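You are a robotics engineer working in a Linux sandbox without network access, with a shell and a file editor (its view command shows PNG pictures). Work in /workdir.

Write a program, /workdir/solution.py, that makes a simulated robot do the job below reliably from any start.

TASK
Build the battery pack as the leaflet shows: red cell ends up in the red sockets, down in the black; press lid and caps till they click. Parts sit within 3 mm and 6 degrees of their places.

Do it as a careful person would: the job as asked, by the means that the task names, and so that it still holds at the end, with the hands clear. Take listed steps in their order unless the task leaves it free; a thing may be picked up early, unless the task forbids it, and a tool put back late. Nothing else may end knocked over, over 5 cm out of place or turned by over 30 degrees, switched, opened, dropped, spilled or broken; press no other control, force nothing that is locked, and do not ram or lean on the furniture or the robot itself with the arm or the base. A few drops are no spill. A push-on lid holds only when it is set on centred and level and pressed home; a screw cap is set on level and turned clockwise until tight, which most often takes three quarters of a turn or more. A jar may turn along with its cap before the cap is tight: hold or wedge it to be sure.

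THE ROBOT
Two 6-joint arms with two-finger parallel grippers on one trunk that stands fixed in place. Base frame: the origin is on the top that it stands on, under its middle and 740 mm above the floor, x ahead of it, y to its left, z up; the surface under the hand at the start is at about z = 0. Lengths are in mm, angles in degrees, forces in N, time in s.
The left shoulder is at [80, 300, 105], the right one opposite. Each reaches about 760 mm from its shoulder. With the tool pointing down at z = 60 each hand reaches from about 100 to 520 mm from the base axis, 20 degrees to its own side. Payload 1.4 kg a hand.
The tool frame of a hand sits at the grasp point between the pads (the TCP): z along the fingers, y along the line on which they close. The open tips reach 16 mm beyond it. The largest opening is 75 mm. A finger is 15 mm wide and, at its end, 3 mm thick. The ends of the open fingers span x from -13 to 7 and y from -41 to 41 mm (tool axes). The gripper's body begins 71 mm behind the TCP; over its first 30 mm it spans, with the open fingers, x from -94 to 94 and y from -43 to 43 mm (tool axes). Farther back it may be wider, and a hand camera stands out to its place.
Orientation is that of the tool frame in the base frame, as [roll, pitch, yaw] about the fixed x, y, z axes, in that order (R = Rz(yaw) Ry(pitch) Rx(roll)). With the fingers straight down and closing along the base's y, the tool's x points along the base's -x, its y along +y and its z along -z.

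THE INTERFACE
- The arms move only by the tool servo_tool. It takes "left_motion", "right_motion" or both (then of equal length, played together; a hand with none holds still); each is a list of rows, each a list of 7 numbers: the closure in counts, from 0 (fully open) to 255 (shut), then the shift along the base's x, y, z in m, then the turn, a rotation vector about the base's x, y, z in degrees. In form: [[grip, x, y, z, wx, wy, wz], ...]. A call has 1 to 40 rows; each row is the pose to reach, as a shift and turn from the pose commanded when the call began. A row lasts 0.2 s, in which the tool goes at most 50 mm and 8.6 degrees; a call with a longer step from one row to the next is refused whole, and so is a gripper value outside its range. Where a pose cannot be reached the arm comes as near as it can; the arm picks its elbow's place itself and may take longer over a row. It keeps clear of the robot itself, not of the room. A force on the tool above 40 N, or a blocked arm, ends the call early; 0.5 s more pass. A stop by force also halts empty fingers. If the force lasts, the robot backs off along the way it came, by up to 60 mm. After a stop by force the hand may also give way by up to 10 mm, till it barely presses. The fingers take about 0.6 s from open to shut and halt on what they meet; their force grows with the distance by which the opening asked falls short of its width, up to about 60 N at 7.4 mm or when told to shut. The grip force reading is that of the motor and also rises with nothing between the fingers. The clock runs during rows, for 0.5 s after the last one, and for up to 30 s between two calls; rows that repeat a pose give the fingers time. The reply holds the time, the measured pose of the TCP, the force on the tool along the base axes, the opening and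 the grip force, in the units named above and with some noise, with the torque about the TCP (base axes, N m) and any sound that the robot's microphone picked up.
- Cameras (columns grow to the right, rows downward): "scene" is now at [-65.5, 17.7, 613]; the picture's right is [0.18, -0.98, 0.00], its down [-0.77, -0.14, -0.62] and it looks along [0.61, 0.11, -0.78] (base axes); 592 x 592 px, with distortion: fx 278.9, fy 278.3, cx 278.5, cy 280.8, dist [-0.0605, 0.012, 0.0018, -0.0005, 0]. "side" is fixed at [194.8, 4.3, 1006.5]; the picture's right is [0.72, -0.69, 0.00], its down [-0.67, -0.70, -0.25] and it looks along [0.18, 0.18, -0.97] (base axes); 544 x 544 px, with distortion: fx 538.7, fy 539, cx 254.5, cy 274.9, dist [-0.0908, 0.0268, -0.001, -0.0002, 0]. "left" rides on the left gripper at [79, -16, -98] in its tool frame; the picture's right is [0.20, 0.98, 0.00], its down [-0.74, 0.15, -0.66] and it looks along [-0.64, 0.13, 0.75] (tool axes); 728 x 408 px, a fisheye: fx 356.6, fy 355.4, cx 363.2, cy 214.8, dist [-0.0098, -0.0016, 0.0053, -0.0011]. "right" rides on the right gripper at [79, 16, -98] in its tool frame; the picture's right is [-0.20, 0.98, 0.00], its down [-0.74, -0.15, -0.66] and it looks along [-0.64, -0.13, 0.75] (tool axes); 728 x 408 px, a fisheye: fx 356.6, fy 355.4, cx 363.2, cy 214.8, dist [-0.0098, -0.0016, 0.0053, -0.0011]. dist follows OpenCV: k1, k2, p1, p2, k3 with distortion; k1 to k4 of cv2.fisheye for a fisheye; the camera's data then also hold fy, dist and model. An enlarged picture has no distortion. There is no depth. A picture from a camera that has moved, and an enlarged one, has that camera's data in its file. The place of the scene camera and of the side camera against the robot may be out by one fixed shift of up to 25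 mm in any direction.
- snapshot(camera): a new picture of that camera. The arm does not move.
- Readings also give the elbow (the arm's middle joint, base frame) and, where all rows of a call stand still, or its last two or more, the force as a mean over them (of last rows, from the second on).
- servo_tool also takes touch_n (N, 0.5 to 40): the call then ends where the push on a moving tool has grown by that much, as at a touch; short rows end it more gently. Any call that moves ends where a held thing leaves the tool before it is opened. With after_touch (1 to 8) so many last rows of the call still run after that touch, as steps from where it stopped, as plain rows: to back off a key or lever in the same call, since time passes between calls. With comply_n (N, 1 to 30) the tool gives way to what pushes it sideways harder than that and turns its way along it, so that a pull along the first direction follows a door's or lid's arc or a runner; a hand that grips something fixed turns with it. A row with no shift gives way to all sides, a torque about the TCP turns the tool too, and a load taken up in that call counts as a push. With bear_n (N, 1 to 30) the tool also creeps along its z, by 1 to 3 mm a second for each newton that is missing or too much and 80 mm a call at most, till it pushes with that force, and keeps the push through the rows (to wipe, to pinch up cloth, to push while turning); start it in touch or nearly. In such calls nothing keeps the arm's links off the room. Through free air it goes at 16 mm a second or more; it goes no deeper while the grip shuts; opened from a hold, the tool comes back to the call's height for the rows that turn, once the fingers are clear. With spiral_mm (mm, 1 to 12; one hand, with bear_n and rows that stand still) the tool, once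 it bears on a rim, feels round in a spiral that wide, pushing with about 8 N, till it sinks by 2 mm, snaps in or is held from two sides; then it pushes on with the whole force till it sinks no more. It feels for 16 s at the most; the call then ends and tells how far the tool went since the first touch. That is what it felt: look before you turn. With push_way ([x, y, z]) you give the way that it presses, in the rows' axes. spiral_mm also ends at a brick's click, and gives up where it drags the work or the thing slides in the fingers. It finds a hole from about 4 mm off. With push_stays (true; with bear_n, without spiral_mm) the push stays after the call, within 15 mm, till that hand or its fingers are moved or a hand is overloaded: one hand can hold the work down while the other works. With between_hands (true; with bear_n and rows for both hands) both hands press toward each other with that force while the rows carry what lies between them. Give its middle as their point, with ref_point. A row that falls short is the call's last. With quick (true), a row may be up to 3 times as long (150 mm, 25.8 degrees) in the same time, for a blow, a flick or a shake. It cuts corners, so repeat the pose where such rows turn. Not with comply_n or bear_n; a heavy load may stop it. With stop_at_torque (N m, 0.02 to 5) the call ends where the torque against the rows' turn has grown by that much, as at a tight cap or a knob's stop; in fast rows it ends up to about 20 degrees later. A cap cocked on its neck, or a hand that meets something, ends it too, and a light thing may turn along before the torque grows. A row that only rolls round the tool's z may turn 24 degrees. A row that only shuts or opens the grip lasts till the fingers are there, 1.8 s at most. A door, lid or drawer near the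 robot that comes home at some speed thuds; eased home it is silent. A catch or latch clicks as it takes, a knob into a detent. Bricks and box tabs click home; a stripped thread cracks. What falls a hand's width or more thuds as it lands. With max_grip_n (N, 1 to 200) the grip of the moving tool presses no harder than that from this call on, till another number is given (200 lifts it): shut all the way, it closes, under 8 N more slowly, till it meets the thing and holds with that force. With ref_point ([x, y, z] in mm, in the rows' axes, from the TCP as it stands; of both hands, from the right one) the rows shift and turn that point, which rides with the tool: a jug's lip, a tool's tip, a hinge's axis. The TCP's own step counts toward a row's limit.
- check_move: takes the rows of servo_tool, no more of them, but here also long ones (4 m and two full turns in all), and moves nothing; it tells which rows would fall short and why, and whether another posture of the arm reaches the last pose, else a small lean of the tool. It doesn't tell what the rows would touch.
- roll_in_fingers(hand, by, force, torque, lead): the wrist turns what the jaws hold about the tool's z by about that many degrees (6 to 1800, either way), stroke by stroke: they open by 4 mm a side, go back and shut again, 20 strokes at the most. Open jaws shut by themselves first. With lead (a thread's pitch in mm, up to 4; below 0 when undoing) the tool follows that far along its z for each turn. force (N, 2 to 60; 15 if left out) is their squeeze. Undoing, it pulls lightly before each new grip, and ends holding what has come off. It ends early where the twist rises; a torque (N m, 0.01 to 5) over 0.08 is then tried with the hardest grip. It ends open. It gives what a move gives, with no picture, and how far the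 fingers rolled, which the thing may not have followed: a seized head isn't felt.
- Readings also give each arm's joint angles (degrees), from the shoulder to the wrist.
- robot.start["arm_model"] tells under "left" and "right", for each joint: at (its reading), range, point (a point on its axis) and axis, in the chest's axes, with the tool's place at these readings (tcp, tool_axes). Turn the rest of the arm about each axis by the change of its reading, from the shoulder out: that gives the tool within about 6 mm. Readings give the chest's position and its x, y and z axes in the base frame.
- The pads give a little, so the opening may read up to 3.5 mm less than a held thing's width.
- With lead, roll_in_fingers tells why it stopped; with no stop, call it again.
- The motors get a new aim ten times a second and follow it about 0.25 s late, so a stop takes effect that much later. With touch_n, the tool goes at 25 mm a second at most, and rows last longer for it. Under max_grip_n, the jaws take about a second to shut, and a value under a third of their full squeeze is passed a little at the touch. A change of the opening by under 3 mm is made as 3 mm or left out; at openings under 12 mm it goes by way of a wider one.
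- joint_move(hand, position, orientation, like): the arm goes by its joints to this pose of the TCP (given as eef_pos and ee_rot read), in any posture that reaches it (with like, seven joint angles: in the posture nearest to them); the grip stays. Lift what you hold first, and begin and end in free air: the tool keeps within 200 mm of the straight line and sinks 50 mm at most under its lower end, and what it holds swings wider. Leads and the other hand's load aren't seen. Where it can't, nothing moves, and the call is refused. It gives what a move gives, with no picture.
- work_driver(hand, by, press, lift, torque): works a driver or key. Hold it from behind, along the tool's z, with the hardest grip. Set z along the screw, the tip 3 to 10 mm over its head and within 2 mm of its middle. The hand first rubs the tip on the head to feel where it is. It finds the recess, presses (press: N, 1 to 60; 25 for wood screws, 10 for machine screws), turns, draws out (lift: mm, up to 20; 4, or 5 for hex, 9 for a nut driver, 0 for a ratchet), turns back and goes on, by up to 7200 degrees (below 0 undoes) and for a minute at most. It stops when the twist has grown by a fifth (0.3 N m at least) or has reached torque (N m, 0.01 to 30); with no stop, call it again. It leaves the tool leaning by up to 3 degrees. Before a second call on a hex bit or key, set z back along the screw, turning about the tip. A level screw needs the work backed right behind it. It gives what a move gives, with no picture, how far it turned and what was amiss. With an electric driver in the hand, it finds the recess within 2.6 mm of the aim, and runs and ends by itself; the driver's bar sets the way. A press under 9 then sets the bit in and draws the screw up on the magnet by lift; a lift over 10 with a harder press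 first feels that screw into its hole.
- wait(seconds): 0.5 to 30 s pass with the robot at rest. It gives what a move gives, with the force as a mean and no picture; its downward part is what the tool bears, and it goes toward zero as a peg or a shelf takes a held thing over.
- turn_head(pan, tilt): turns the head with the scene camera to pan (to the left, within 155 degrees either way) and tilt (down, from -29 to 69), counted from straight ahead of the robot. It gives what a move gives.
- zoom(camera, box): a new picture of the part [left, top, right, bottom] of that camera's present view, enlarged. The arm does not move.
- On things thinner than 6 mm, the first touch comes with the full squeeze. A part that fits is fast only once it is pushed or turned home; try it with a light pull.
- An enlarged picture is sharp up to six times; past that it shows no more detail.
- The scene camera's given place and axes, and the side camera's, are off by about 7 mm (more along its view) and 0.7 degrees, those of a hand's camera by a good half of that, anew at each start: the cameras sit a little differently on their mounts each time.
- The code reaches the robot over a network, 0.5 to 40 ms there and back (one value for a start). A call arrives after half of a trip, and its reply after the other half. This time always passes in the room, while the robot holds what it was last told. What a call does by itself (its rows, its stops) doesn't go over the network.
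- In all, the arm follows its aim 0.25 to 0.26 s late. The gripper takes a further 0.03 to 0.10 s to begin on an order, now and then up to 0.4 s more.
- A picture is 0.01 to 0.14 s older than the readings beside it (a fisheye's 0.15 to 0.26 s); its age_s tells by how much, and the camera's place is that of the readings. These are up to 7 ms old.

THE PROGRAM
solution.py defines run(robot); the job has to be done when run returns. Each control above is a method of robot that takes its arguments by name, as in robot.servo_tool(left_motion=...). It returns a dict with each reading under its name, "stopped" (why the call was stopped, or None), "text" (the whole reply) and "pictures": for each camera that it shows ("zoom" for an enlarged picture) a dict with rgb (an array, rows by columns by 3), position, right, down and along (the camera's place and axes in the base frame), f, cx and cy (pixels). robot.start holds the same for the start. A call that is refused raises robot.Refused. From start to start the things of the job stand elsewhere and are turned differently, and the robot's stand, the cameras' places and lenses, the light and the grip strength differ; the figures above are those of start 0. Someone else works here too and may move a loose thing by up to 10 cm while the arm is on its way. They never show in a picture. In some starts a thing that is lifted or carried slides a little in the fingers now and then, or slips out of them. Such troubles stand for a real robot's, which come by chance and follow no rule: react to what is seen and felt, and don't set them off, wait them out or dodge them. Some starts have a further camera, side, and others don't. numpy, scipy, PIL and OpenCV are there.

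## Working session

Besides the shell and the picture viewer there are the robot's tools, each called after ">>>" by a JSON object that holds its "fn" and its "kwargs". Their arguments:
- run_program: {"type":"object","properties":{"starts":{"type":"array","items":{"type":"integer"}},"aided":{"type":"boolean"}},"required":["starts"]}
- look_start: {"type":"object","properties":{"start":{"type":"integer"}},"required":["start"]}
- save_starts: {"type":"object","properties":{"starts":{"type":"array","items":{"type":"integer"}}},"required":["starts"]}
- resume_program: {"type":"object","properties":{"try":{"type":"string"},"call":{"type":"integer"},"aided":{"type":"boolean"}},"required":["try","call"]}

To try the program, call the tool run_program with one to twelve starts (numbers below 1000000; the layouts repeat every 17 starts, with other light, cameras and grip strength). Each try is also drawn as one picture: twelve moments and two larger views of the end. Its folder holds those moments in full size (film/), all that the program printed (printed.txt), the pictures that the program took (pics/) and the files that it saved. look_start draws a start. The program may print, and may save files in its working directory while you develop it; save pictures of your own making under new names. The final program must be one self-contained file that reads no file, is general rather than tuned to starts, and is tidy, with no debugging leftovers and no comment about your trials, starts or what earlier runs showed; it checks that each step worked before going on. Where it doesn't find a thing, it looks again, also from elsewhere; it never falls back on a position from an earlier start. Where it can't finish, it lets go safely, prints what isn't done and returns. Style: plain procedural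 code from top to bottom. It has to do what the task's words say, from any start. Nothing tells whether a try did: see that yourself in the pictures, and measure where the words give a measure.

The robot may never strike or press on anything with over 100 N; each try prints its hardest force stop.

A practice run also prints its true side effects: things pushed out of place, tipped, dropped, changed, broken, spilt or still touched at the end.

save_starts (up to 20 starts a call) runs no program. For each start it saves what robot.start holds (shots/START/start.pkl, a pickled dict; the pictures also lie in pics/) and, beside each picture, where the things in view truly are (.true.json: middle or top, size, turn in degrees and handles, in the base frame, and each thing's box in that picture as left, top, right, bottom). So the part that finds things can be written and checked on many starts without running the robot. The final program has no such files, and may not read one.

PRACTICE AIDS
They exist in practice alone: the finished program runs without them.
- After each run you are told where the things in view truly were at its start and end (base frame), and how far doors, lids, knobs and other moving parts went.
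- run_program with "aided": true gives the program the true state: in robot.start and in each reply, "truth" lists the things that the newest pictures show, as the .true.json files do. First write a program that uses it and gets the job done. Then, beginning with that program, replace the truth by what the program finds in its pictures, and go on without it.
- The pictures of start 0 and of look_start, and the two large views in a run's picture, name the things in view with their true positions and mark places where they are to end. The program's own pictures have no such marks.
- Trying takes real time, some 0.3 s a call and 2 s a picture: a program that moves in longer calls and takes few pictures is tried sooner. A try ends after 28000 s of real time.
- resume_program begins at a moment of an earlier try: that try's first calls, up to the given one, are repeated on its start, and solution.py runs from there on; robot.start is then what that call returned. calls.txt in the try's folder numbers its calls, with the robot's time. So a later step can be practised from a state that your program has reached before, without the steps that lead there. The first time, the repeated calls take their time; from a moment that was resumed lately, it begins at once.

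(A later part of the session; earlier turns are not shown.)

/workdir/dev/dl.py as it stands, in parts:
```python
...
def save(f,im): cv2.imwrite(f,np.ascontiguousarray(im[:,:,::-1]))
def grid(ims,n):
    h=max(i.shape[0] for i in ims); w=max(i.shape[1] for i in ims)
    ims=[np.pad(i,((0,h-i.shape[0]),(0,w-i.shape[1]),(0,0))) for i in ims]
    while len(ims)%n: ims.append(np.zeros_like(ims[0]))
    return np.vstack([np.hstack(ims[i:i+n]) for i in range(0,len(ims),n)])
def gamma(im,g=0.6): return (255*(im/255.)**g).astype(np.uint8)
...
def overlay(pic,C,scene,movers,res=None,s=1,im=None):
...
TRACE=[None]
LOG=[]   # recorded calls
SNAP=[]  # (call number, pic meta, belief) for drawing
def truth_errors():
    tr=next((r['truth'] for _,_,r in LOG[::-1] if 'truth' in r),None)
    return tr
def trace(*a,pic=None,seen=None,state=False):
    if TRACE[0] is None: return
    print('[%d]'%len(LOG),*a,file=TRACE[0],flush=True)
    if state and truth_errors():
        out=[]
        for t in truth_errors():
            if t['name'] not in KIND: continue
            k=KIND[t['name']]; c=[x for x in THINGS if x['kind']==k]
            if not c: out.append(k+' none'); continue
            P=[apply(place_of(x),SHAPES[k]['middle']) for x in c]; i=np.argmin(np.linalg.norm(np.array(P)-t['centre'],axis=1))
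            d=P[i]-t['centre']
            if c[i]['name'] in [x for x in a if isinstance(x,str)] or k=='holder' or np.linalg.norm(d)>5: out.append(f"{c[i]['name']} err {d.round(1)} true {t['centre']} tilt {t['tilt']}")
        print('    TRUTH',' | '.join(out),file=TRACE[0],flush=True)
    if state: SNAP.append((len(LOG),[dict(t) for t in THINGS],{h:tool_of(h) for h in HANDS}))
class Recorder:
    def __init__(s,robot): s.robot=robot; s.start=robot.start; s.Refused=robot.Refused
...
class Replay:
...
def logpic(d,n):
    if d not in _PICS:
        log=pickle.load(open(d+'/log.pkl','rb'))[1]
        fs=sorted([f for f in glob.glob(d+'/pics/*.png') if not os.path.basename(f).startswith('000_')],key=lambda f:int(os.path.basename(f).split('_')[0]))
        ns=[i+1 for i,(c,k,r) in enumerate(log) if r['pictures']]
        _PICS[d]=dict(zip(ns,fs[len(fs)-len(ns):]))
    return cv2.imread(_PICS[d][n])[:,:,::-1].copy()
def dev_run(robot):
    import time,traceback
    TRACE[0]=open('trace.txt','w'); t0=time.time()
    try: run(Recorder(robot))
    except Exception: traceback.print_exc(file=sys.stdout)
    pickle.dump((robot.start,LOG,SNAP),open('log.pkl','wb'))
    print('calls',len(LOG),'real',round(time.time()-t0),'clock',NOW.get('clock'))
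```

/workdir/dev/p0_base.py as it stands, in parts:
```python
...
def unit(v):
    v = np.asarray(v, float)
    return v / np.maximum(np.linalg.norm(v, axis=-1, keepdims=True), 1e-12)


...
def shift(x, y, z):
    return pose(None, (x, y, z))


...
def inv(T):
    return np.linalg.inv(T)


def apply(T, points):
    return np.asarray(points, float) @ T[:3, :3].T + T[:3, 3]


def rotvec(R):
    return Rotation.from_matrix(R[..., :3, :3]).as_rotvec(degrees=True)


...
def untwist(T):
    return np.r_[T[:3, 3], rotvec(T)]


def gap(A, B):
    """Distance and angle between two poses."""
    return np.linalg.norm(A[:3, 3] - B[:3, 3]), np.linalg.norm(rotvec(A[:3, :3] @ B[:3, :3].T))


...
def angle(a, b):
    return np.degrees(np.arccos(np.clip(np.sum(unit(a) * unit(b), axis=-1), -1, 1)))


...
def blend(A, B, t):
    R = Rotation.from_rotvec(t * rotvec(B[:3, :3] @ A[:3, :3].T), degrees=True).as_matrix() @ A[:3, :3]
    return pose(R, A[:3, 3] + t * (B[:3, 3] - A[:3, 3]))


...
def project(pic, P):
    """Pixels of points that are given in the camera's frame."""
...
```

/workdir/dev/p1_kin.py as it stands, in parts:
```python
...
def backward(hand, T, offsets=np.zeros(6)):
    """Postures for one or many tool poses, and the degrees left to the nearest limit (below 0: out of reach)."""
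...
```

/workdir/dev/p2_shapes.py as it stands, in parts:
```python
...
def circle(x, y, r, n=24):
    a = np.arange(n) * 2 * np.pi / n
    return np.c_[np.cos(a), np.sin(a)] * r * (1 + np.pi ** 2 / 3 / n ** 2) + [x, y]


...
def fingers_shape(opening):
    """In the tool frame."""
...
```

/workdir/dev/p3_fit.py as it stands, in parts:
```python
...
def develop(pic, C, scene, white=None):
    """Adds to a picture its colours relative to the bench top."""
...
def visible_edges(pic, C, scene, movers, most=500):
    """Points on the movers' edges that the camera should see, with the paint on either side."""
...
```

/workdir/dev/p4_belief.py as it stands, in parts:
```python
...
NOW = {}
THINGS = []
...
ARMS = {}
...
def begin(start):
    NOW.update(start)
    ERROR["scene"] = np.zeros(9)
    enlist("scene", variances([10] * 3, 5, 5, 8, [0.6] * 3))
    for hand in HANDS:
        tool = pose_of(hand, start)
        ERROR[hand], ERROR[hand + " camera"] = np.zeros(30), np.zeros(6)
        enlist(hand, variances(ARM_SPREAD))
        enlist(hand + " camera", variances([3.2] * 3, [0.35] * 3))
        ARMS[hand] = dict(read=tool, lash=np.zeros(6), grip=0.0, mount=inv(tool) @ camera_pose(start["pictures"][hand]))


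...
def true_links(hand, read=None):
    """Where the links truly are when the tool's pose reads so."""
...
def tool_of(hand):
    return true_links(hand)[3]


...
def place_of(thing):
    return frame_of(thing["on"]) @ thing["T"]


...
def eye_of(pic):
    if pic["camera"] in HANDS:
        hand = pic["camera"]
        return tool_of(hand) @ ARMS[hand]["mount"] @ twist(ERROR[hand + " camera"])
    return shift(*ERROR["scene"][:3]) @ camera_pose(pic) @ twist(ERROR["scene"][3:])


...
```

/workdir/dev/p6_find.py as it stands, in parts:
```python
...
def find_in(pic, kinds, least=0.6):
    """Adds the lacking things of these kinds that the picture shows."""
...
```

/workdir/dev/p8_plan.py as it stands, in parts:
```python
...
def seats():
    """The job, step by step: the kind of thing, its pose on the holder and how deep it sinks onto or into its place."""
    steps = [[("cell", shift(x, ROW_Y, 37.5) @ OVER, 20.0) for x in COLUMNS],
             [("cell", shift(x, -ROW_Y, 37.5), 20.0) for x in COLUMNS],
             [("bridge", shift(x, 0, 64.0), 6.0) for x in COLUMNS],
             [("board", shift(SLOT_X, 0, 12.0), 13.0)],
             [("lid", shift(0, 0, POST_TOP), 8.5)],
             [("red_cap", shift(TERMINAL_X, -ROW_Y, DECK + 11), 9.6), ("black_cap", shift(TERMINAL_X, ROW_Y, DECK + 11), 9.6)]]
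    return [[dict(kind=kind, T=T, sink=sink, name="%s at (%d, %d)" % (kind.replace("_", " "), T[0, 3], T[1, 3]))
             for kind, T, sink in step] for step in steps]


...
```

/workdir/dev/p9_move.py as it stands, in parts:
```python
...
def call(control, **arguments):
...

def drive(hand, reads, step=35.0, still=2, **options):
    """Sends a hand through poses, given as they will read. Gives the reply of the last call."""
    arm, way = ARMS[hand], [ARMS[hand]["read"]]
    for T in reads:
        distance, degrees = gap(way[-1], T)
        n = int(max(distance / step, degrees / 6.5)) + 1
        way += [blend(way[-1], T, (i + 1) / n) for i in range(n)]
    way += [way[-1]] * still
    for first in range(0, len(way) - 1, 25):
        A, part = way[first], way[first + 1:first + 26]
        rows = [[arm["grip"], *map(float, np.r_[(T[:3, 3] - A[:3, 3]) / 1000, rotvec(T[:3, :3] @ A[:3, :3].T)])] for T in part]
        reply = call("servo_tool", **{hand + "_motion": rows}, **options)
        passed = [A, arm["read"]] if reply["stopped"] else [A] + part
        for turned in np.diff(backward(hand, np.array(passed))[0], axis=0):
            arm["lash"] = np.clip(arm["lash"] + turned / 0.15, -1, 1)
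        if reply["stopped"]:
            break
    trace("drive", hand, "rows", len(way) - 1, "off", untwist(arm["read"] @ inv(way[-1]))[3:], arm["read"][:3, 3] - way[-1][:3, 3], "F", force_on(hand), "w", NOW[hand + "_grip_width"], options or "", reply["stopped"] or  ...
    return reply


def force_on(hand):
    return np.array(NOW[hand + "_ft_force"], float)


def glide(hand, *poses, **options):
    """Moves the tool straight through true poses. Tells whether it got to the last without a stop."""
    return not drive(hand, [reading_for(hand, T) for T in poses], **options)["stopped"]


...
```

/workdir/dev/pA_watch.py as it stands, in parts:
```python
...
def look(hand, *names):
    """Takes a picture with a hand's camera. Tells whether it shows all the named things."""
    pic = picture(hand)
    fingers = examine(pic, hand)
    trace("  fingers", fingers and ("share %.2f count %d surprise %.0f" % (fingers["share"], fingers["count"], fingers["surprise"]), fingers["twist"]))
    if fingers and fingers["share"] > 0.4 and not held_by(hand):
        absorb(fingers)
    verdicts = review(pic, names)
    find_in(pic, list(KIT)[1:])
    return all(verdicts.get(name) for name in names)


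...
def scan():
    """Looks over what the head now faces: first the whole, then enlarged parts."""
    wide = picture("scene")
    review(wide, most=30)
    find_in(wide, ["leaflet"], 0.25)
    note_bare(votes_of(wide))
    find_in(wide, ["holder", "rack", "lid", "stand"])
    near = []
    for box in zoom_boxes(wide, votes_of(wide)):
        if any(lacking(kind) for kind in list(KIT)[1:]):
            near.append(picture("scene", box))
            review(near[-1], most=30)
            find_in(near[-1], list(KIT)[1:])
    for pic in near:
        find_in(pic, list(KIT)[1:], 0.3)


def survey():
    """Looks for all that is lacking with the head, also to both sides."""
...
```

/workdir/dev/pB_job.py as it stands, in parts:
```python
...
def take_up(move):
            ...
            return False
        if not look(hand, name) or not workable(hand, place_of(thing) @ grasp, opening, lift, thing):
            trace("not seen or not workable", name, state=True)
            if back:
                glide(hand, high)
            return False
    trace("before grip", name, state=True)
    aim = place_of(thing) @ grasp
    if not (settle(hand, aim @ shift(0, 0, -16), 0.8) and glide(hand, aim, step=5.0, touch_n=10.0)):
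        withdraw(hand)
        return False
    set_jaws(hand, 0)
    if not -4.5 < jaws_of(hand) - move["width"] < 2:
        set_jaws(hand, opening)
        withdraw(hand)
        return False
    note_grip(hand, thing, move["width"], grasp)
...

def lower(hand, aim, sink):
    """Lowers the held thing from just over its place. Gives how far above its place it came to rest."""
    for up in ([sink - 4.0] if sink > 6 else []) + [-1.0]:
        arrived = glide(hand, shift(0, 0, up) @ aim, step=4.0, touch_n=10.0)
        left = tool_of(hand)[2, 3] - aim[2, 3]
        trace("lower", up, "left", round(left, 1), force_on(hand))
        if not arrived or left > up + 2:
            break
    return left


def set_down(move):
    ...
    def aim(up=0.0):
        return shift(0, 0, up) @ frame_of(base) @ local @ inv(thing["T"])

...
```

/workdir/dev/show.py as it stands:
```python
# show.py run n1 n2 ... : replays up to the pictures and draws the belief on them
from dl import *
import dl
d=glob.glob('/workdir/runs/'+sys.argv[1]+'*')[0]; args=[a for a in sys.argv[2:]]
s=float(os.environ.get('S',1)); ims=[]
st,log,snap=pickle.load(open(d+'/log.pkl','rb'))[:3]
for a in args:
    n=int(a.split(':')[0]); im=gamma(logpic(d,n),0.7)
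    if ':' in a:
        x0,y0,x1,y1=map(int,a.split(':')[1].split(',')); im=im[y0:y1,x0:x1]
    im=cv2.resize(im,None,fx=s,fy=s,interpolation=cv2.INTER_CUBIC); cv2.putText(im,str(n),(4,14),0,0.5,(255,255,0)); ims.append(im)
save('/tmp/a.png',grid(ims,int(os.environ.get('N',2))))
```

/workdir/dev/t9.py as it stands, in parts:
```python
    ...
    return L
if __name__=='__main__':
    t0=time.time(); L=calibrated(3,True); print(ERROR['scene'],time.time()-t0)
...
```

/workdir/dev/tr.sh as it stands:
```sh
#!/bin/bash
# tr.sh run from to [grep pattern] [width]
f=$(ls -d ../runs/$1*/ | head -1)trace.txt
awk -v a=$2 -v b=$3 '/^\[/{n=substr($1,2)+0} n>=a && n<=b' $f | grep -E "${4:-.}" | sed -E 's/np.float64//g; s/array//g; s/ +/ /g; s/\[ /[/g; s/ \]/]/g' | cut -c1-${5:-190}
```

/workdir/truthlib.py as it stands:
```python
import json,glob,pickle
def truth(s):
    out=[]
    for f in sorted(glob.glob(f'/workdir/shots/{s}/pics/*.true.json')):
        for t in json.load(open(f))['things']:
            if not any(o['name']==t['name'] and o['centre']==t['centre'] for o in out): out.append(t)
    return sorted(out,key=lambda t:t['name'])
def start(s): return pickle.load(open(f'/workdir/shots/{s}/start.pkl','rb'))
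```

```bash
cd /workdir/dev; cat > ed.py <<'E'
def sub(f,a,b,n=1):
    f='/workdir/dev/'+f; s=open(f).read(); assert s.count(a)==n,(f,a,s.count(a)); open(f,'w').write(s.replace(a,b))
def func(f,name,new):
    """replace a top-level function"""
    import re
    f='/workdir/dev/'+f; s=open(f).read(); m=re.search(r'^def '+name+r'\(.*?(?=^\S|\Z)',s[0:],re.S|re.M)
    i=m.start(); j=s.index('\n',i)
    while j<len(s) and (s[j+1:j+2] in (' ','\n')): j=s.find('\n',j+1) if s.find('\n',j+1)>=0 else len(s)
    body=new.strip('\n')
    open(f,'w').write(s[:i]+(body+'\n\n\n' if body else '')+s[j+1:] if j+1<len(s) else s[:i]+body+'\n')
E
python - <<'E'
from ed import *
func('p9_move.py','drive','''
def drive(hand, reads, step=35.0, still=2, **options):
    """Sends a hand through poses, given as they will read. Gives the reply of the last call."""
    arm = ARMS[hand]
    way = [arm["aim"]]
    for T in reads:
        distance, degrees = gap(way[-1], T)
        n = int(max(distance / step, degrees / 6.5)) + 1
        way += [blend(way[-1], T, (i + 1) / n) for i in range(n)]
    way += [way[-1]] * still
    for first in range(0, len(way) - 1, 25):
        A, part, before = way[first], way[first + 1:first + 26], arm["read"]
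        rows = [[arm["grip"], *map(float, np.r_[(T[:3, 3] - A[:3, 3]) / 1000, rotvec(T[:3, :3] @ A[:3, :3].T)])] for T in part]
        reply = call("servo_tool", **{hand + "_motion": rows}, **options)
        passed = [before] + [T for T in part if not reply["stopped"] and min(gap(T, E)[0] for E in (A, part[-1])) > 3] + [arm["read"]]
        for turned in np.diff(backward(hand, np.array(passed))[0], axis=0):
            arm["lash"] = np.clip(arm["lash"] + np.where(np.abs(turned) > 0.04, turned / 0.15, 0), -1, 1)
        if reply["stopped"]:
            break
    arm["aim"] = arm["read"] if reply["stopped"] else way[-1]
    trace("drive", hand, "rows", len(way) - 1, "off", untwist(arm["read"] @ inv(way[-1]))[3:], arm["read"][:3, 3] - way[-1][:3, 3], "F", force_on(hand), "w", NOW[hand + "_grip_width"], options or "", reply["stopped"] or "", reply.get("sound", ""))
    return reply


def trim(hand):
    """In free air: takes most of what the tool falls short of its aim as lasting, so that the next move makes up for it."""
    arm = ARMS[hand]
    arm["aim"] = blend(arm["aim"], arm["read"], np.clip(gap(arm["aim"], arm["read"])[0] / 3, 0.5, 0.9))
''')
func('p9_move.py','settle','''
def settle(hand, T, within=0.5):
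    """In free air: brings the tool to a true pose, and makes up for where it falls short."""
    for _ in range(4):
        distance, degrees = gap(tool_of(hand), T)
        if distance < within and degrees < within:
            break
        trim(hand)
        if not glide(hand, T, step=15.0):
            return False
    return True
''')
sub('p4_belief.py','dict(read=tool, lash','dict(read=tool, aim=tool, lash')
sub('pB_job.py','step=5.0, touch_n=10.0','step=5.0, touch_n=20.0')
func('pB_job.py','lower','''
def lower(hand, aim, sink):
    """Lowers the held thing from just over its place. Gives how far above its place it came to rest."""
    for up in ([sink - 7.0] if sink > 9 else []) + [-1.5]:
        arrived = glide(hand, shift(0, 0, up) @ aim, step=4.0, touch_n=22.0)
        left = tool_of(hand)[2, 3] - aim[2, 3]
        trace("lower", up, "left", round(left, 1), force_on(hand))
        if not arrived or left > up + 3:
            break
    return left
''')
sub('p8_plan.py','ROW_Y, 37.5) @ OVER, 20.0)','ROW_Y, 39.5) @ OVER, 18.0)')
sub('p8_plan.py','-ROW_Y, 37.5), 20.0)','-ROW_Y, 39.5), 18.0)')
sub('p8_plan.py','shift(x, 0, 64.0)','shift(x, 0, 66.0)')
sub('pA_watch.py','''    find_in(pic, list(KIT)[1:])
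    return all(''','''    find_in(pic, list(KIT)[1:])
    trace("looked", view=pic)
    return all(''')
sub('pA_watch.py','''        find_in(pic, list(KIT)[1:], 0.3)
''','''        find_in(pic, list(KIT)[1:], 0.3)
        trace("looked", view=pic)
    trace("looked", view=wide)
''')
sub('dl.py','def trace(*a,pic=None,seen=None,state=False):\n','''VIEWS={}
def trace(*a,pic=None,seen=None,state=False,view=None):
    if pic is not None: pic['n']=len(LOG)
    if view is not None:
        VIEWS[view['n']]=dict(meta={k:v for k,v in view.items() if k not in('rgb','fine','colours')},C=eye_of(view),things=[(t['name'],t['kind'],place_of(t)) for t in THINGS],
            links={h:true_links(h) for h in HANDS},jaws={h:NOW[h+'_grip_width'] for h in HANDS})
        return
''')
sub('dl.py',"pickle.dump((robot.start,LOG,SNAP)","pickle.dump((robot.start,LOG,VIEWS)")
sub('dl.py',"    if state: SNAP.append((len(LOG),[dict(t) for t in THINGS],{h:tool_of(h) for h in HANDS}))\n","")
sub('dl.py',"""if c[i]['name'] in [x for x in a if isinstance(x,str)] or k=='holder' or np.linalg.norm(d)>5: out.append(f"{c[i]['name']} err {d.round(1)} true {t['centre']} tilt {t['tilt']}")""",
"""if k=='holder': d0=d*[1,1,0]
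            if c[i]['name'] in [x for x in a if isinstance(x,str)] or np.linalg.norm(d-d0)>7: out.append(f"{c[i]['name']} err {(d-d0).round(1)} true {t['centre']} tilt {t['tilt']}")""")
sub('dl.py',"        out=[]\n        for t in truth_errors():","        out=[]; d0=0\n        for t in truth_errors():")
open('dl.py','a').write('''
def rundir(r): return sorted(glob.glob('/workdir/runs/'+r+'*'))[0]
def load_view(d,n,V=None):
    V=V or pickle.load(open(d+'/log.pkl','rb'))[2]; v=V[n]
    pic=dict(v['meta'],rgb=logpic(d,n)); develop(pic,None,None,pic['white'])
    scene=[(SHAPES[k],T) for _,k,T in v['things']]+[(fingers_shape(max(v['jaws'][h],0)),v['links'][h][3]) for h in HANDS]+[p for h in HANDS for p in zip(LINKS[h],v['links'][h])]
    return pic,v['C'],scene,[t[0] for t in v['things']]
''')
open('show.py','w').write('''# show.py run n1[:x0,y0,x1,y1] ... : draws the belief on logged pictures (S scale, N columns, RAW=1 no overlay)
from dl import *
d=rundir(sys.argv[1]); s=float(os.environ.get('S',1)); ims=[]
V=pickle.load(open(d+'/log.pkl','rb'))[2]
for a in sys.argv[2:]:
    n=int(a.split(':')[0])
    if os.environ.get('RAW') or n not in V: im=cv2.resize(gamma(logpic(d,n)),None,fx=s,fy=s,interpolation=cv2.INTER_CUBIC)
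    else:
        pic,C,scene,names=load_view(d,n,V); im=None
        for i in range(len(names)+2): im=overlay(pic,C,scene,[i],s=s,im=im)
    if ':' in a:
        x0,y0,x1,y1=[int(s*int(v)) for v in a.split(':')[1].split(',')]; im=im[y0:y1,x0:x1].copy()
    cv2.putText(im,str(n),(4,14),0,0.5,(255,255,0)); ims.append(im)
save('/tmp/a.png',grid(ims,int(os.environ.get('N',2))))
''')
E
cat > ../solution.py <<'E'
import sys; sys.path.insert(0,'/workdir/dev')
import dl
def run(robot): dl.dev_run(robot)
E
python -c "import dl"; sed -n '/def drive/,/def force_on/p' p9_move.py | tail -12
```

```text
    arm["aim"] = arm["read"] if reply["stopped"] else way[-1]
    trace("drive", hand, "rows", len(way) - 1, "off", untwist(arm["read"] @ inv(way[-1]))[3:], arm["read"][:3, 3] - way[-1][:3, 3], "F", force_on(hand), "w", NOW[hand + "_grip_width"], options or "", reply["stopped"] or "", reply.get("sound", ""))
    return reply


def trim(hand):
    """In free air: takes most of what the tool falls short of its aim as lasting, so that the next move makes up for it."""
    arm = ARMS[hand]
    arm["aim"] = blend(arm["aim"], arm["read"], np.clip(gap(arm["aim"], arm["read"])[0] / 3, 0.5, 0.9))


def force_on(hand):
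```

>>> {"fn": "run_program", "kwargs": {"starts": [8], "aided": true}}

```text
start 8: the program ran to its end; ended at 976 s after 551 calls; force stops 0; side effects: bp lid is still touched; picture: runs/016_start8/film.png
truly, at the start (base frame, mm): cell holder middle [377.0, 221.0, 48.0], turned -142.0 degrees; pack cell middle [562.0, 189.0, 33.0], turned 59.0 degrees; pack cell middle [654.0, 480.0, 33.0], turned -162.0 degrees; pack cell middle [569.0, 507.0, 33.0], turned -79.0 degrees; pack cell middle [481.0, 204.0, 33.0], turned 81.0 degrees; pack cell middle [587.0, 404.0, 38.0], turned -132.0 degrees; pack cell middle [533.0, 403.0, 38.0], turned -132.0 degrees; pack cell middle [509.0, 377.0, 38.0], turned -132.0 degrees; pack cell middle [515.0, 323.0, 38.0], turned -132.0 degrees; contact bridge middle [244.0, 111.0, 12.0], turned -154.0 degrees; contact bridge middle [2.0, -113.0, 12.0], turned -155.0 degrees; contact bridge middle [352.0, -223.0, 12.0], turned -79.0 degrees; contact bridge middle [270.0, -100.0, 12.0], turned 43.0 degrees; balancer board middle [410.0, 66.0, 7.0], turned -164.0 degrees; pack lid middle [205.0, 305.0, 5.0], turned 49.0 degrees; red terminal cap middle [477.0, 136.0, 9.0], turned -162.0 degrees
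truly, at the end (base frame, mm): cell holder middle [377.0, 221.0, 48.0], turned -142.0 degrees; pack cell middle [380.0, 246.0, 40.0], turned 110.0 degrees; pack cell middle [327.0, 204.0, 40.0], turned 132.0 degrees; pack cell middle [353.0, 225.0, 40.0], turned -102.0 degrees; pack cell middle [406.0, 267.0, 40.0], turned 116.0 degrees; pack cell middle [348.0, 176.0, 40.0], turned -146.0 degrees; pack cell middle [402.0, 218.0, 40.0], turned 177.0 degrees; pack cell middle [375.0, 197.0, 40.0], turned -120.0 degrees; pack cell middle [429.0, 239.0, 40.0], turned -138.0 degrees; contact bridge middle [418.0, 252.0, 75.0], turned -142.0 degrees; contact bridge middle [337.0, 190.0, 75.0], turned -142.0 degrees; contact bridge middle [364.0, 211.0, 75.0], turned 37.0 degrees; contact bridge middle [391.0, 231.0, 75.0], turned 38.0 degrees; balancer board middle [293.0, 155.0, 35.0], turned 38.0 degrees; pack lid middle [225.0, 501.0, 323.0], turned 53.0 degrees; red terminal cap middle [477.0, 136.0, 9.0], turned -162.0 degrees
Traceback (most recent call last):
  File "/workdir/dev/dl.py", line 166, in dev_run
    try: run(Recorder(robot))
         ~~~^^^^^^^^^^^^^^^^^
  File "/workdir/dev/pB_job.py", line 169, in run
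    move = named("holder") and next_move(open_seats())
                               ~~~~~~~~~^^^^^^^^^^^^^^
  File "/workdir/dev/pB_job.py", line 155, in next_move
    moves = [plan(kind, [start], goals, stopovers(start["thing"])) for start in starts]
             ~~~~^^^^^^^^^^^^^^^^^^^^^^^^^^^^^^^^^^^^^^^^^^^^^^^^^
  File "/workdir/dev/p8_plan.py", line 113, in plan
    total, chain = cheapest_chain(costs, len(starts), len(goals))
                   ~~~~~~~~~~~~~~^^^^^^^^^^^^^^^^^^^^^^^^^^^^^^^^
  File "/workdir/dev/p8_plan.py", line 84, in cheapest_chain
    to_go, steps = last.min(0), []
                   ~~~~~~~~^^^
ValueError: zero-size array to reduction operation minimum which has no identity
calls 551 real 998 clock 964.5
```

```bash
cd /workdir/dev; ./tr.sh 016 0 600 "MOVE|\] lower|not seen|forget|survey|pressed" 150 | grep -v "left \[.*-> cell" | awk 'NR>22' | head -70
```

```text
[253] lower 11.0 left 11.1 [0.6 -0.7 0.9]
[254] lower -1.5 left -0.1 [1.1 -0.8 5.5]
[257] MOVE left cell None [660.72 454.15 31.39] -> cell at (51, -18) [321.97 193.33 39.99] tilt 50 50 grasp [-7.66 0. 29.43]
[285] lower 11.0 left 11.8 [0.3 -0.3 0.3]
[286] lower -1.5 left 0.0 [-1. 1. 4.5]
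[289] MOVE left bridge 4 None [237.9 99.81 -0.09] -> bridge at (-51, 0) [416.41 238.07 66.15] tilt 20 20 grasp [0. 3.42 32.1]
[300] MOVE left bridge 4 left [237.24 101.81 11.76] -> bridge at (-51, 0) [416.6 238.38 66.08] tilt 20 20 grasp [-0. 2.66 32.01]
[313] lower -1.5 left -0.4 [-0.6 0.1 0.7]
[316] MOVE left bridge 3 None [255.87 -110.52 0.22] -> bridge at (-17, 0) [389.06 218.42 66.15] tilt 20 20 grasp [0. 3.42 32.1]
[328] MOVE left bridge 3 left [256.6 -109.2 10.33] -> bridge at (-17, 0) [389.51 218.74 66.14] tilt 20 20 grasp [-0. 3.51 31.4]
[337] lower -1.5 left -1.7 [-2.8 0.3 -1.]
[340] MOVE left bridge None [-14.13 -114.85 -0.04] -> bridge at (17, 0) [361.94 198.8 66.21] tilt 20 20 grasp [-3.42 0. 32.1]
[345] not seen or not workable bridge
[345] MOVE left bridge 2 None [332.84 -235.33 0.14] -> bridge at (17, 0) [361.8 198.8 66.21] tilt 40 40 grasp [-6.43 0. 30.36]
[360] MOVE left bridge 2 left [331.19 -234.39 9.88] -> bridge at (17, 0) [361.84 198.83 66.21] tilt 41 40 grasp [-6.01 -0. 30.7]
[378] lower -1.5 left -1.4 [0.9 -0.8 1.4]
[381] MOVE right bridge None [-69.92 -102.97 -0.04] -> None [135. 90. 0.] tilt 20 20 grasp [0. 3.42 32.1]
[396] MOVE right bridge right [-91.8 -107.72 11.38] -> None [120. 90. 0.] tilt 20 20 grasp [0. 2.43 31.9]
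[414] lower -1.5 left 0.8 [0.9 3.2 4.4]
[417] MOVE left bridge None [120.02 90.07 0.43] -> bridge at (51, 0) [339.91 182.22 66.1] tilt 10 10 grasp [0. 1.74 32.55]
[432] MOVE left bridge left [119.75 90.06 11.24] -> bridge at (51, 0) [340.25 182.19 66.1] tilt 10 10 grasp [0. 2.31 32.96]
[448] lower -1.5 left -0.4 [-0.3 -0.5 0.1]
[451] MOVE left board None [437.11 66.43 6.64] -> board at (108, 0) [294.57 147.94 12.13] tilt 40 50 grasp [11.16 0. 44.43]
[466] MOVE left board left [437.72 65.58 17.17] -> board at (108, 0) [294.5 148. 12.12] tilt 39 50 grasp [11.36 -0. 45.3]
[474] not seen or not workable ['board', 'holder']
[475] MOVE left board left [281. 136.81 59.92] -> board at (108, 0) [294.47 148.06 12.14] tilt 51 50 grasp [10.64 0.04 45.67]
[482] not seen or not workable ['board', 'holder']
[483] MOVE left board left [280.62 138.48 59.43] -> board at (108, 0) [294.46 148.07 12.15] tilt 50 50 grasp [10.63 0.06 45.78]
[499] lower 6.0 left 7.7 [-0.2 0.3 1.1]
[500] lower -1.5 left 0.4 [-0.7 1. 1.1]
[503] MOVE left lid None [210.57 299.74 -0.03] -> lid at (0, 0) [381.06 212.59 85.75] tilt 10 10 grasp [-1.74 0. 20.35]
[510] forget holder [381.03 212.7 0.18]
[510] forget rack [538.56 362.59 1.58]
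[545] forget cell [-166.03 -154.29 9.05]
[551] survey {'cell': 8, 'board': 1}
```

```bash
cd /workdir/dev; ./tr.sh 016 340 346 "sight|TRUTH|guess|again|absent" 230; echo; ./tr.sh 016 505 512 "sight|again|absent|picture|fingers|drive" 170;  python show.py 016 345 510 474 502
```

```text
[340] sight holder share 0.85 count 378 surprise 0 [-0.01 -0.13 0.03 -0.08 0. 0.01]
[340] sight rack share 0.72 count 214 surprise 1 [-0.02 0.03 -0.01 -0.15 0.12 0.14]
[340] sight bridge 3 share 0.97 count 108 surprise 5 [-0.15 0.14 -1.89 -0.33 -0.12 0.08]
[340] sight stand share 0.78 count 75 surprise 0 [0.05 0.34 -0.1 -0.11 0.06 0.05]
[340] sight board share 0.74 count 109 surprise 1 [-0.4 -0.74 0.32 0.11 0.09 0.15]
[340] sight bridge 2 share 0.90 count 40 surprise 0 [2.57 -0.09 0.92 -0.25 0.3 -0.31]
 TRUTH bridge err [-14.8 10.4 -1.] true [2.0, -113.0, 12.0] tilt 0 | bridge 2 err [-17.5 -0.1 -0.9] true [352.0, -223.0, 12.0] tilt 0 | bridge 3 err [-0.6 0.3 1.3] true [391.0, 231.0, 75.0] tilt 0
[345] again bridge 0.0 0 ((0.77), ([47.21, -33.76, 2.03, 0.19, 0.13, -0.82]))
[345] sight bridge share 0.77 count 102 surprise 55 [47.21 -33.76 2.03 0.19 0.13 -0.82]
 TRUTH bridge err [19.6 11.9 -1.] true [-89.0, -103.0, 12.0] tilt 0 | bridge 2 err [-17.8 -0. -0.9] true [352.0, -223.0, 12.0] tilt 0

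[505] drive left rows 45 off [-0.23 0.36 -0.03] [-0.08 -0.38 0.25] F [0.7 0.7 1.4] w 49.9 
[506] picture left None [4.84 -0.08 0.07]
[506] fingers ('share 0.87 count 284 surprise 0', ([0.03, 0.03, -0.03, -0.01, -0.01, -0.]))
[506] sight holder share 0.80 count 333 surprise 10 [1.94 2.02 0.26 0.14 -0. -0.23]
[506] sight lid share 0.98 count 181 surprise 2 [0.4 -0.22 -0.53 -0.05 -0.01 -0.14]
[506] again rack 0.81 37 ((0.62), ([6.89, -0.45, -1.68, 0.33, -0.18, -0.12]))
[506] sight rack share 0.81 count 42 surprise 37 [-2.28 -0.35 -2.11 0.08 -0.61 -0.2]
[507] drive left rows 4 off [-0.1 0.29 0.13] [-0.25 0.18 1.05] F [-0.9 0.5 0.4] w 49.9 
[508] picture left None [4.89 -0.08 0.07]
[508] fingers ('share 0.84 count 284 surprise 0', ([0.02, 0.03, -0. , 0. , 0. , -0.01]))
[508] sight lid share 0.97 count 184 surprise 1 [0.15 0.29 -0.14 0. -0.07 -0.07]
[508] sight holder share 0.71 count 365 surprise 1 [0.3 -0.32 0.32 0.07 0.03 -0.05]
[508] sight rack share 0.74 count 44 surprise 14 [2.33 -0.2 -2.09 0.36 -0.21 -0.26]
[509] drive left rows 3 off [-0.05 0.21 0.23] [0.26 -0.11 0.43] F [-0.8 -0.3 1.1] w 49.9 
[510] picture left None [4.38 0.15 0.25]
[510] fingers ('share 0.33 count 283 surprise 0', ([0.02, 0.04, -0.02, -0. , 0.02, -0.02]))
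[510] again lid 0.46 2 ((0.46), ([0.4 , 0.06, 0.17, 0.01, -0.1 , 0.05]))
[510] sight lid share 0.46 count 189 surprise 2 [0.39 0.07 0.18 0.01 -0.1 0.01]
[510] again holder 0.17 3 ((0.17), ([0.31, -0.9 , 0.81, 0.09, 0. , -0.06]))
[510] sight holder share 0.17 count 354 surprise 3 [-0.08 -0.46 0.63 0.11 0.02 0.07]
[510] again rack 0.25 24 ((0.22), ([-2.01, 6.02, 0.48, -0.05, -0.04, -1.95]))
[510] sight rack share 0.25 count 46 surprise 24 [-1.13 -0.26 -2.36 0.14 -0.39 -0.1]
[510] absent? holder 0.01
[510] absent? rack 0.02
[511] drive left rows 3 off [-0.09 0.36 -0.15] [0.27 -0.26 -0.02] F [-1.2 -0.2 -0.6] w 49.9 
[512] drive left rows 6 off [-0.02 0.3 -0.15] [0.31 -0.1 0.46] F [-0.4 -1. 1.4] w 49.9 {'touch_n': 20.0} Traceback (most recent call last):
  File "/workdir/dev/show.py", line 7, in <module>
    if os.environ.get('RAW') or n not in V: im=cv2.resize(gamma(logpic(d,n)),None,fx=s,fy=s,interpolation=cv2.INTER_CUBIC)
                                                                ~~~~~~^^^^^
  File "/workdir/dev/dl.py", line 162, in logpic
    return cv2.imread(_PICS[d][n])[:,:,::-1].copy()
                      ~~~~~~~~^^^
KeyError: 502
```

View /tmp/a.png

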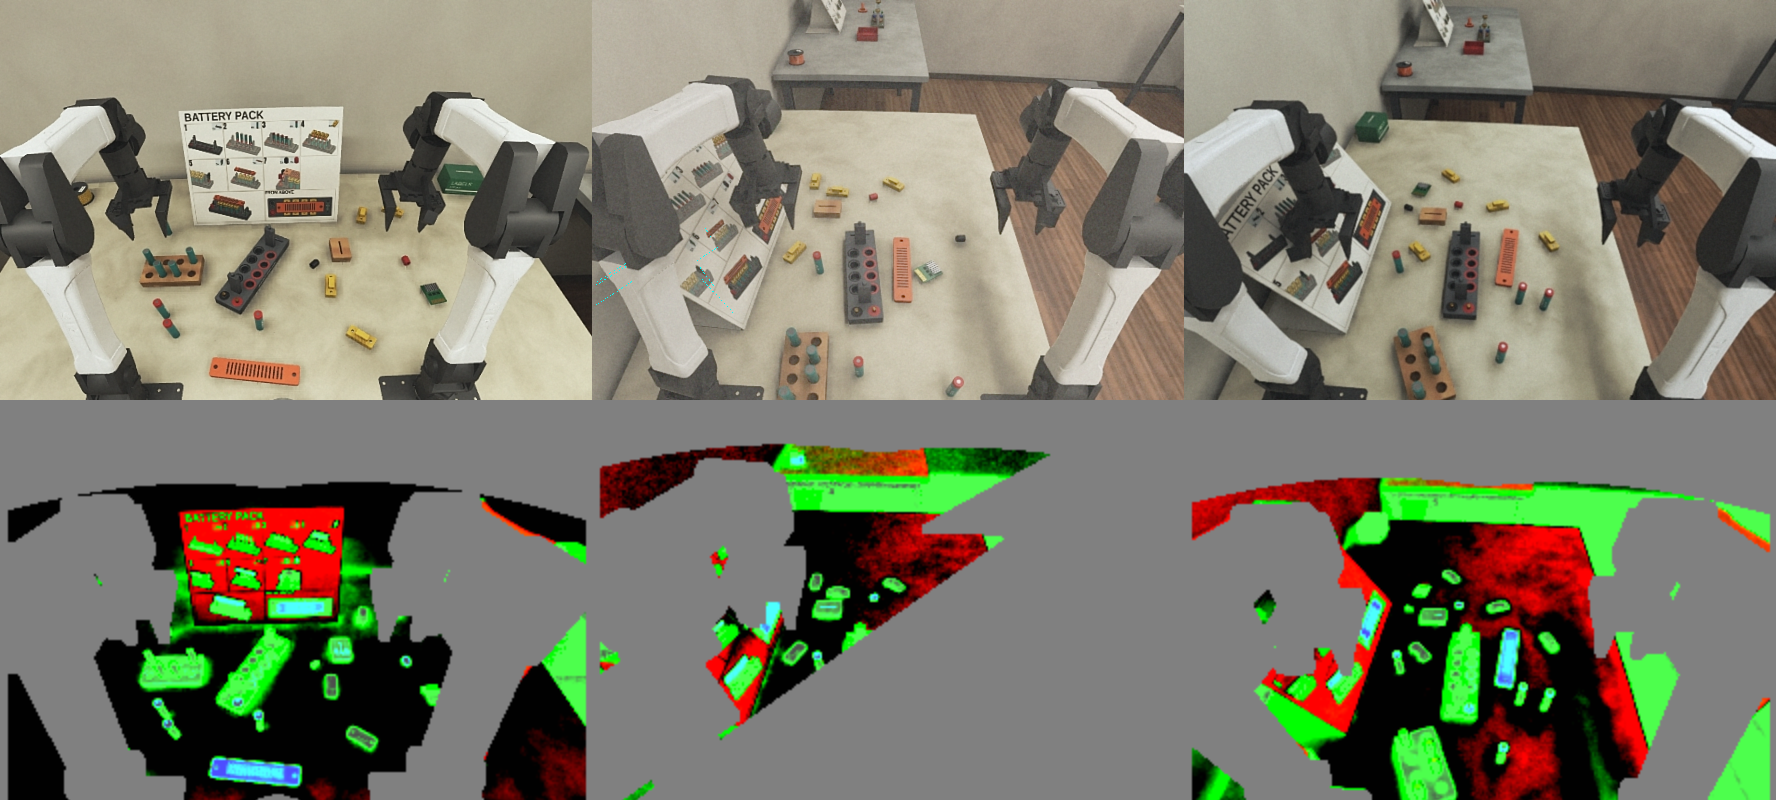

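```bash
cd /workdir/dev; python - <<'E'
from ed import *
sub('show.py',"    n=int(a.split(':')[0])\n","    n=int(a.split(':')[0]); n=min([i+1 for i,(c,k,r) in enumerate(log) if r['pictures'] and i+1>=n])\n")
sub('show.py',"V=pickle.load(open(d+'/log.pkl','rb'))[2]","_,log,V=pickle.load(open(d+'/log.pkl','rb'))[:3]")
sub('show.py',"from dl import *\n","from dl import *\nif os.path.exists('/tmp/a.png'): os.remove('/tmp/a.png')\n")
open('replay.py','w').write('''# replay.py run end : runs the present code on recorded replies
from dl import *
import dl,cProfile,pstats
d=rundir(sys.argv[1]); R=Replay(d,int(sys.argv[2])); TRACE[0]=open('/tmp/trace.txt','w')
def go():
    try: run(R)
    except (StopIteration,AssertionError) as e: print('end',len(LOG),e)
if len(sys.argv)>3:
    cProfile.run('go()','/tmp/prof'); pstats.Stats('/tmp/prof').sort_stats('cumtime').print_stats(28)
else: go()
''')
E
python show.py 016 345 510 474 503; python replay.py 016 130 p | cut -c1-150 | grep -E "end|seconds|dev/" | awk '{$1=$1};1'
```

```text
end 66 (66, 'snapshot', 'servo_tool')
4770498 function calls (4739162 primitive calls) in 44.455 seconds
1 0.000 0.000 44.455 44.455 /workdir/dev/replay.py:5(go)
1 0.002 0.002 44.455 44.455 /workdir/dev/pB_job.py:160(run)
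1 0.003 0.003 30.880 30.880 /workdir/dev/pA_watch.py:135(survey)
1 0.005 0.005 30.872 30.872 /workdir/dev/pA_watch.py:116(scan)
41 0.024 0.001 30.592 0.746 /workdir/dev/p6_find.py:187(find_in)
259 0.334 0.001 19.218 0.074 /workdir/dev/p3_fit.py:213(fit)
131 0.020 0.000 13.385 0.102 /workdir/dev/p6_find.py:177(trial)
128 0.029 0.000 9.068 0.071 /workdir/dev/p5_look.py:39(examine)
200 1.460 0.007 9.062 0.045 /workdir/dev/p3_fit.py:156(rough_search)
10 0.001 0.000 8.485 0.848 /workdir/dev/pA_watch.py:82(look)
50 0.330 0.007 7.942 0.159 /workdir/dev/p6_find.py:137(guesses)
37 2.006 0.054 7.545 0.204 /workdir/dev/p6_find.py:70(votes_of)
25 0.006 0.000 6.608 0.264 /workdir/dev/pA_watch.py:49(review)
2 0.001 0.000 6.592 3.296 /workdir/dev/pB_job.py:22(take_up)
1671 2.699 0.002 6.556 0.004 /workdir/dev/p6_find.py:107(rate)
71 0.005 0.000 6.537 0.092 /workdir/dev/pA_watch.py:28(sight)
760 4.535 0.006 6.468 0.009 /workdir/dev/p3_fit.py:49(cast)
710 0.596 0.001 5.736 0.008 /workdir/dev/p3_fit.py:104(visible_edges)
3605 2.076 0.001 3.620 0.001 /workdir/dev/p3_fit.py:29(likeness)
1 0.000 0.000 3.296 3.296 /workdir/dev/pB_job.py:87(set_down)
1002 0.985 0.001 2.670 0.003 /workdir/dev/p3_fit.py:183(find_edges)
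21 0.002 0.000 2.222 0.106 /workdir/dev/p6_find.py:219(adopt)
```

View /tmp/a.png

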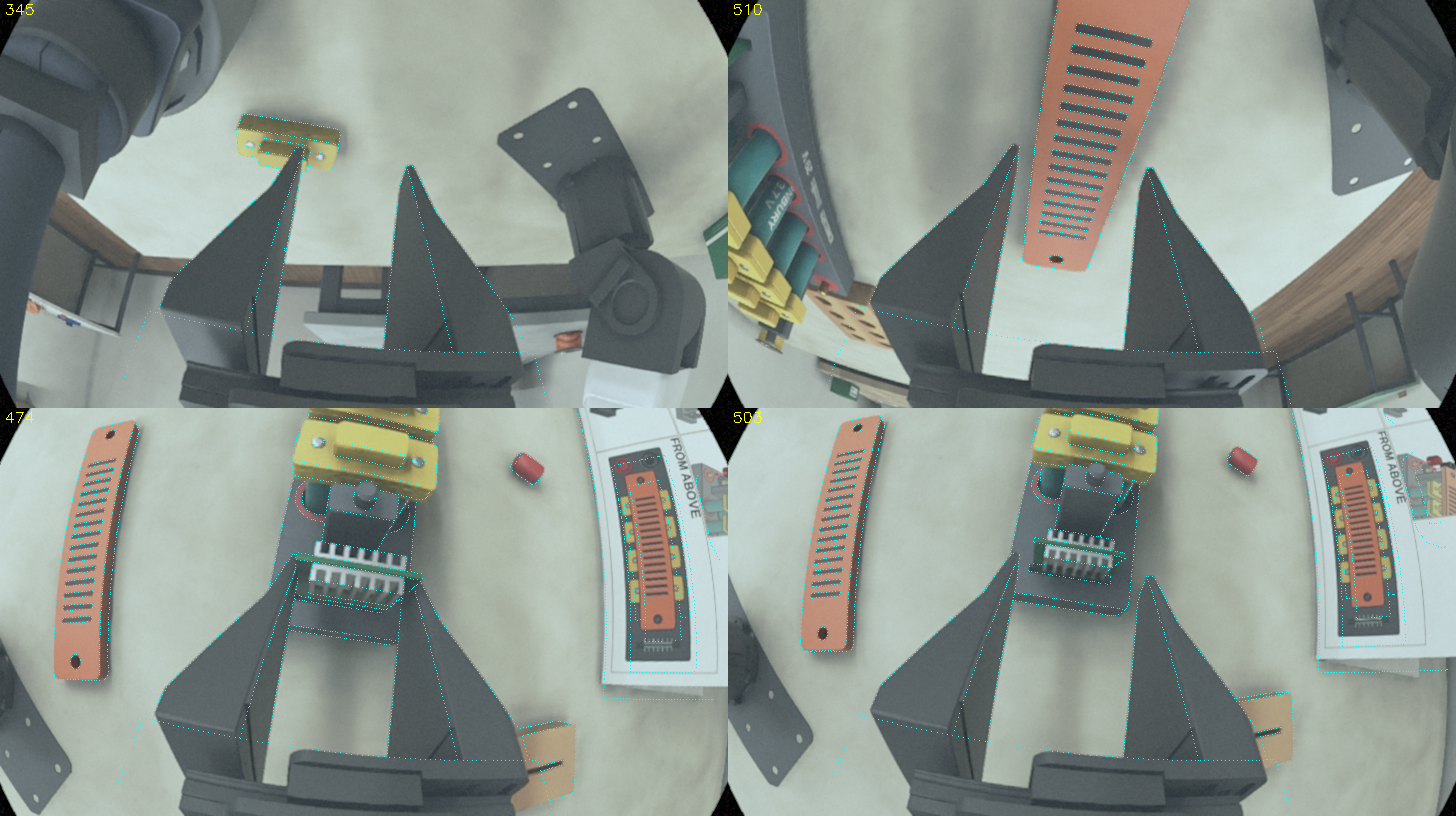

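```bash
cd /workdir/dev; cat > crop.py <<'E'
# crop.py run name count [half mm] [overlay]: the largest, most different views of a thing
from dl import *
if os.path.exists('/tmp/a.png'): os.remove('/tmp/a.png')
def views_of(d,name,V,least=0):
    out=[]
    for n,v in V.items():
        for nm,k,T in v['things']:
            if nm==name or (name.endswith('*') and k==name[:-1]):
                P=apply(inv(v['C'])@T,SHAPES[k]['middle']); px=project(v['meta'],P); h,w=(408,728) if v['meta']['camera']!='scene' else (592,592)
                s=v['meta']['f']/np.linalg.norm(P)
                if P[2]>0 and 25<px[0]<w-25 and 25<px[1]<h-25 and s>least: out.append((s,n,nm,px,unit(apply(inv(T),v['C'][:3,3])-SHAPES[k]['middle'])))
    return sorted(out,key=lambda x:-x[0])
def diverse(o,count,deg=12):
    ch=[]
    for x in o:
        if all(angle(x[4],y[4])>deg for y in ch): ch.append(x)
    return ch[:count]
if __name__=='__main__':
    ims=[]; size=int(os.environ.get('PX',360))
    for r in sys.argv[1].split(','):
        d=rundir(r); V=pickle.load(open(d+'/log.pkl','rb'))[2]; half=float(sys.argv[4])
        for s,n,nm,px,_ in diverse(views_of(d,sys.argv[2],V),int(sys.argv[3])):
            pic,C,scene,names=load_view(d,n,V); z=size/(2*half*s)
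            M=np.array([[z,0,size/2-z*px[0]],[0,z,size/2-z*px[1]]]); im=cv2.warpAffine(gamma(pic['rgb'],0.7),M,(size,size),flags=cv2.INTER_CUBIC)
            if len(sys.argv)>5:
                e=visible_edges(pic,C,scene,[names.index(nm)],2000)
                for u in (e['px']@M[:,:2].T+M[:,2] if e else []): cv2.circle(im,tuple(np.rint(u).astype(int)),1,(0,255,255),-1)
            cv2.putText(im,str(n),(4,14),0,0.5,(255,255,0)); ims.append(im)
    save('/tmp/a.png',grid(ims,int(os.environ.get('N',4))))
E
python crop.py 016 rack 4 95 o; cp /tmp/a.png /tmp/a1.png; python crop.py 016 board 4 40 o; cp /tmp/a.png /tmp/a2.png; python crop.py 016 red_cap 4 20 o; python -c "
import cv2,numpy as np
cv2.imwrite('/tmp/a.png',np.vstack([cv2.imread(f) for f in ('/tmp/a1.png','/tmp/a2.png','/tmp/a.png')]))"
```

```text
(no output)
```

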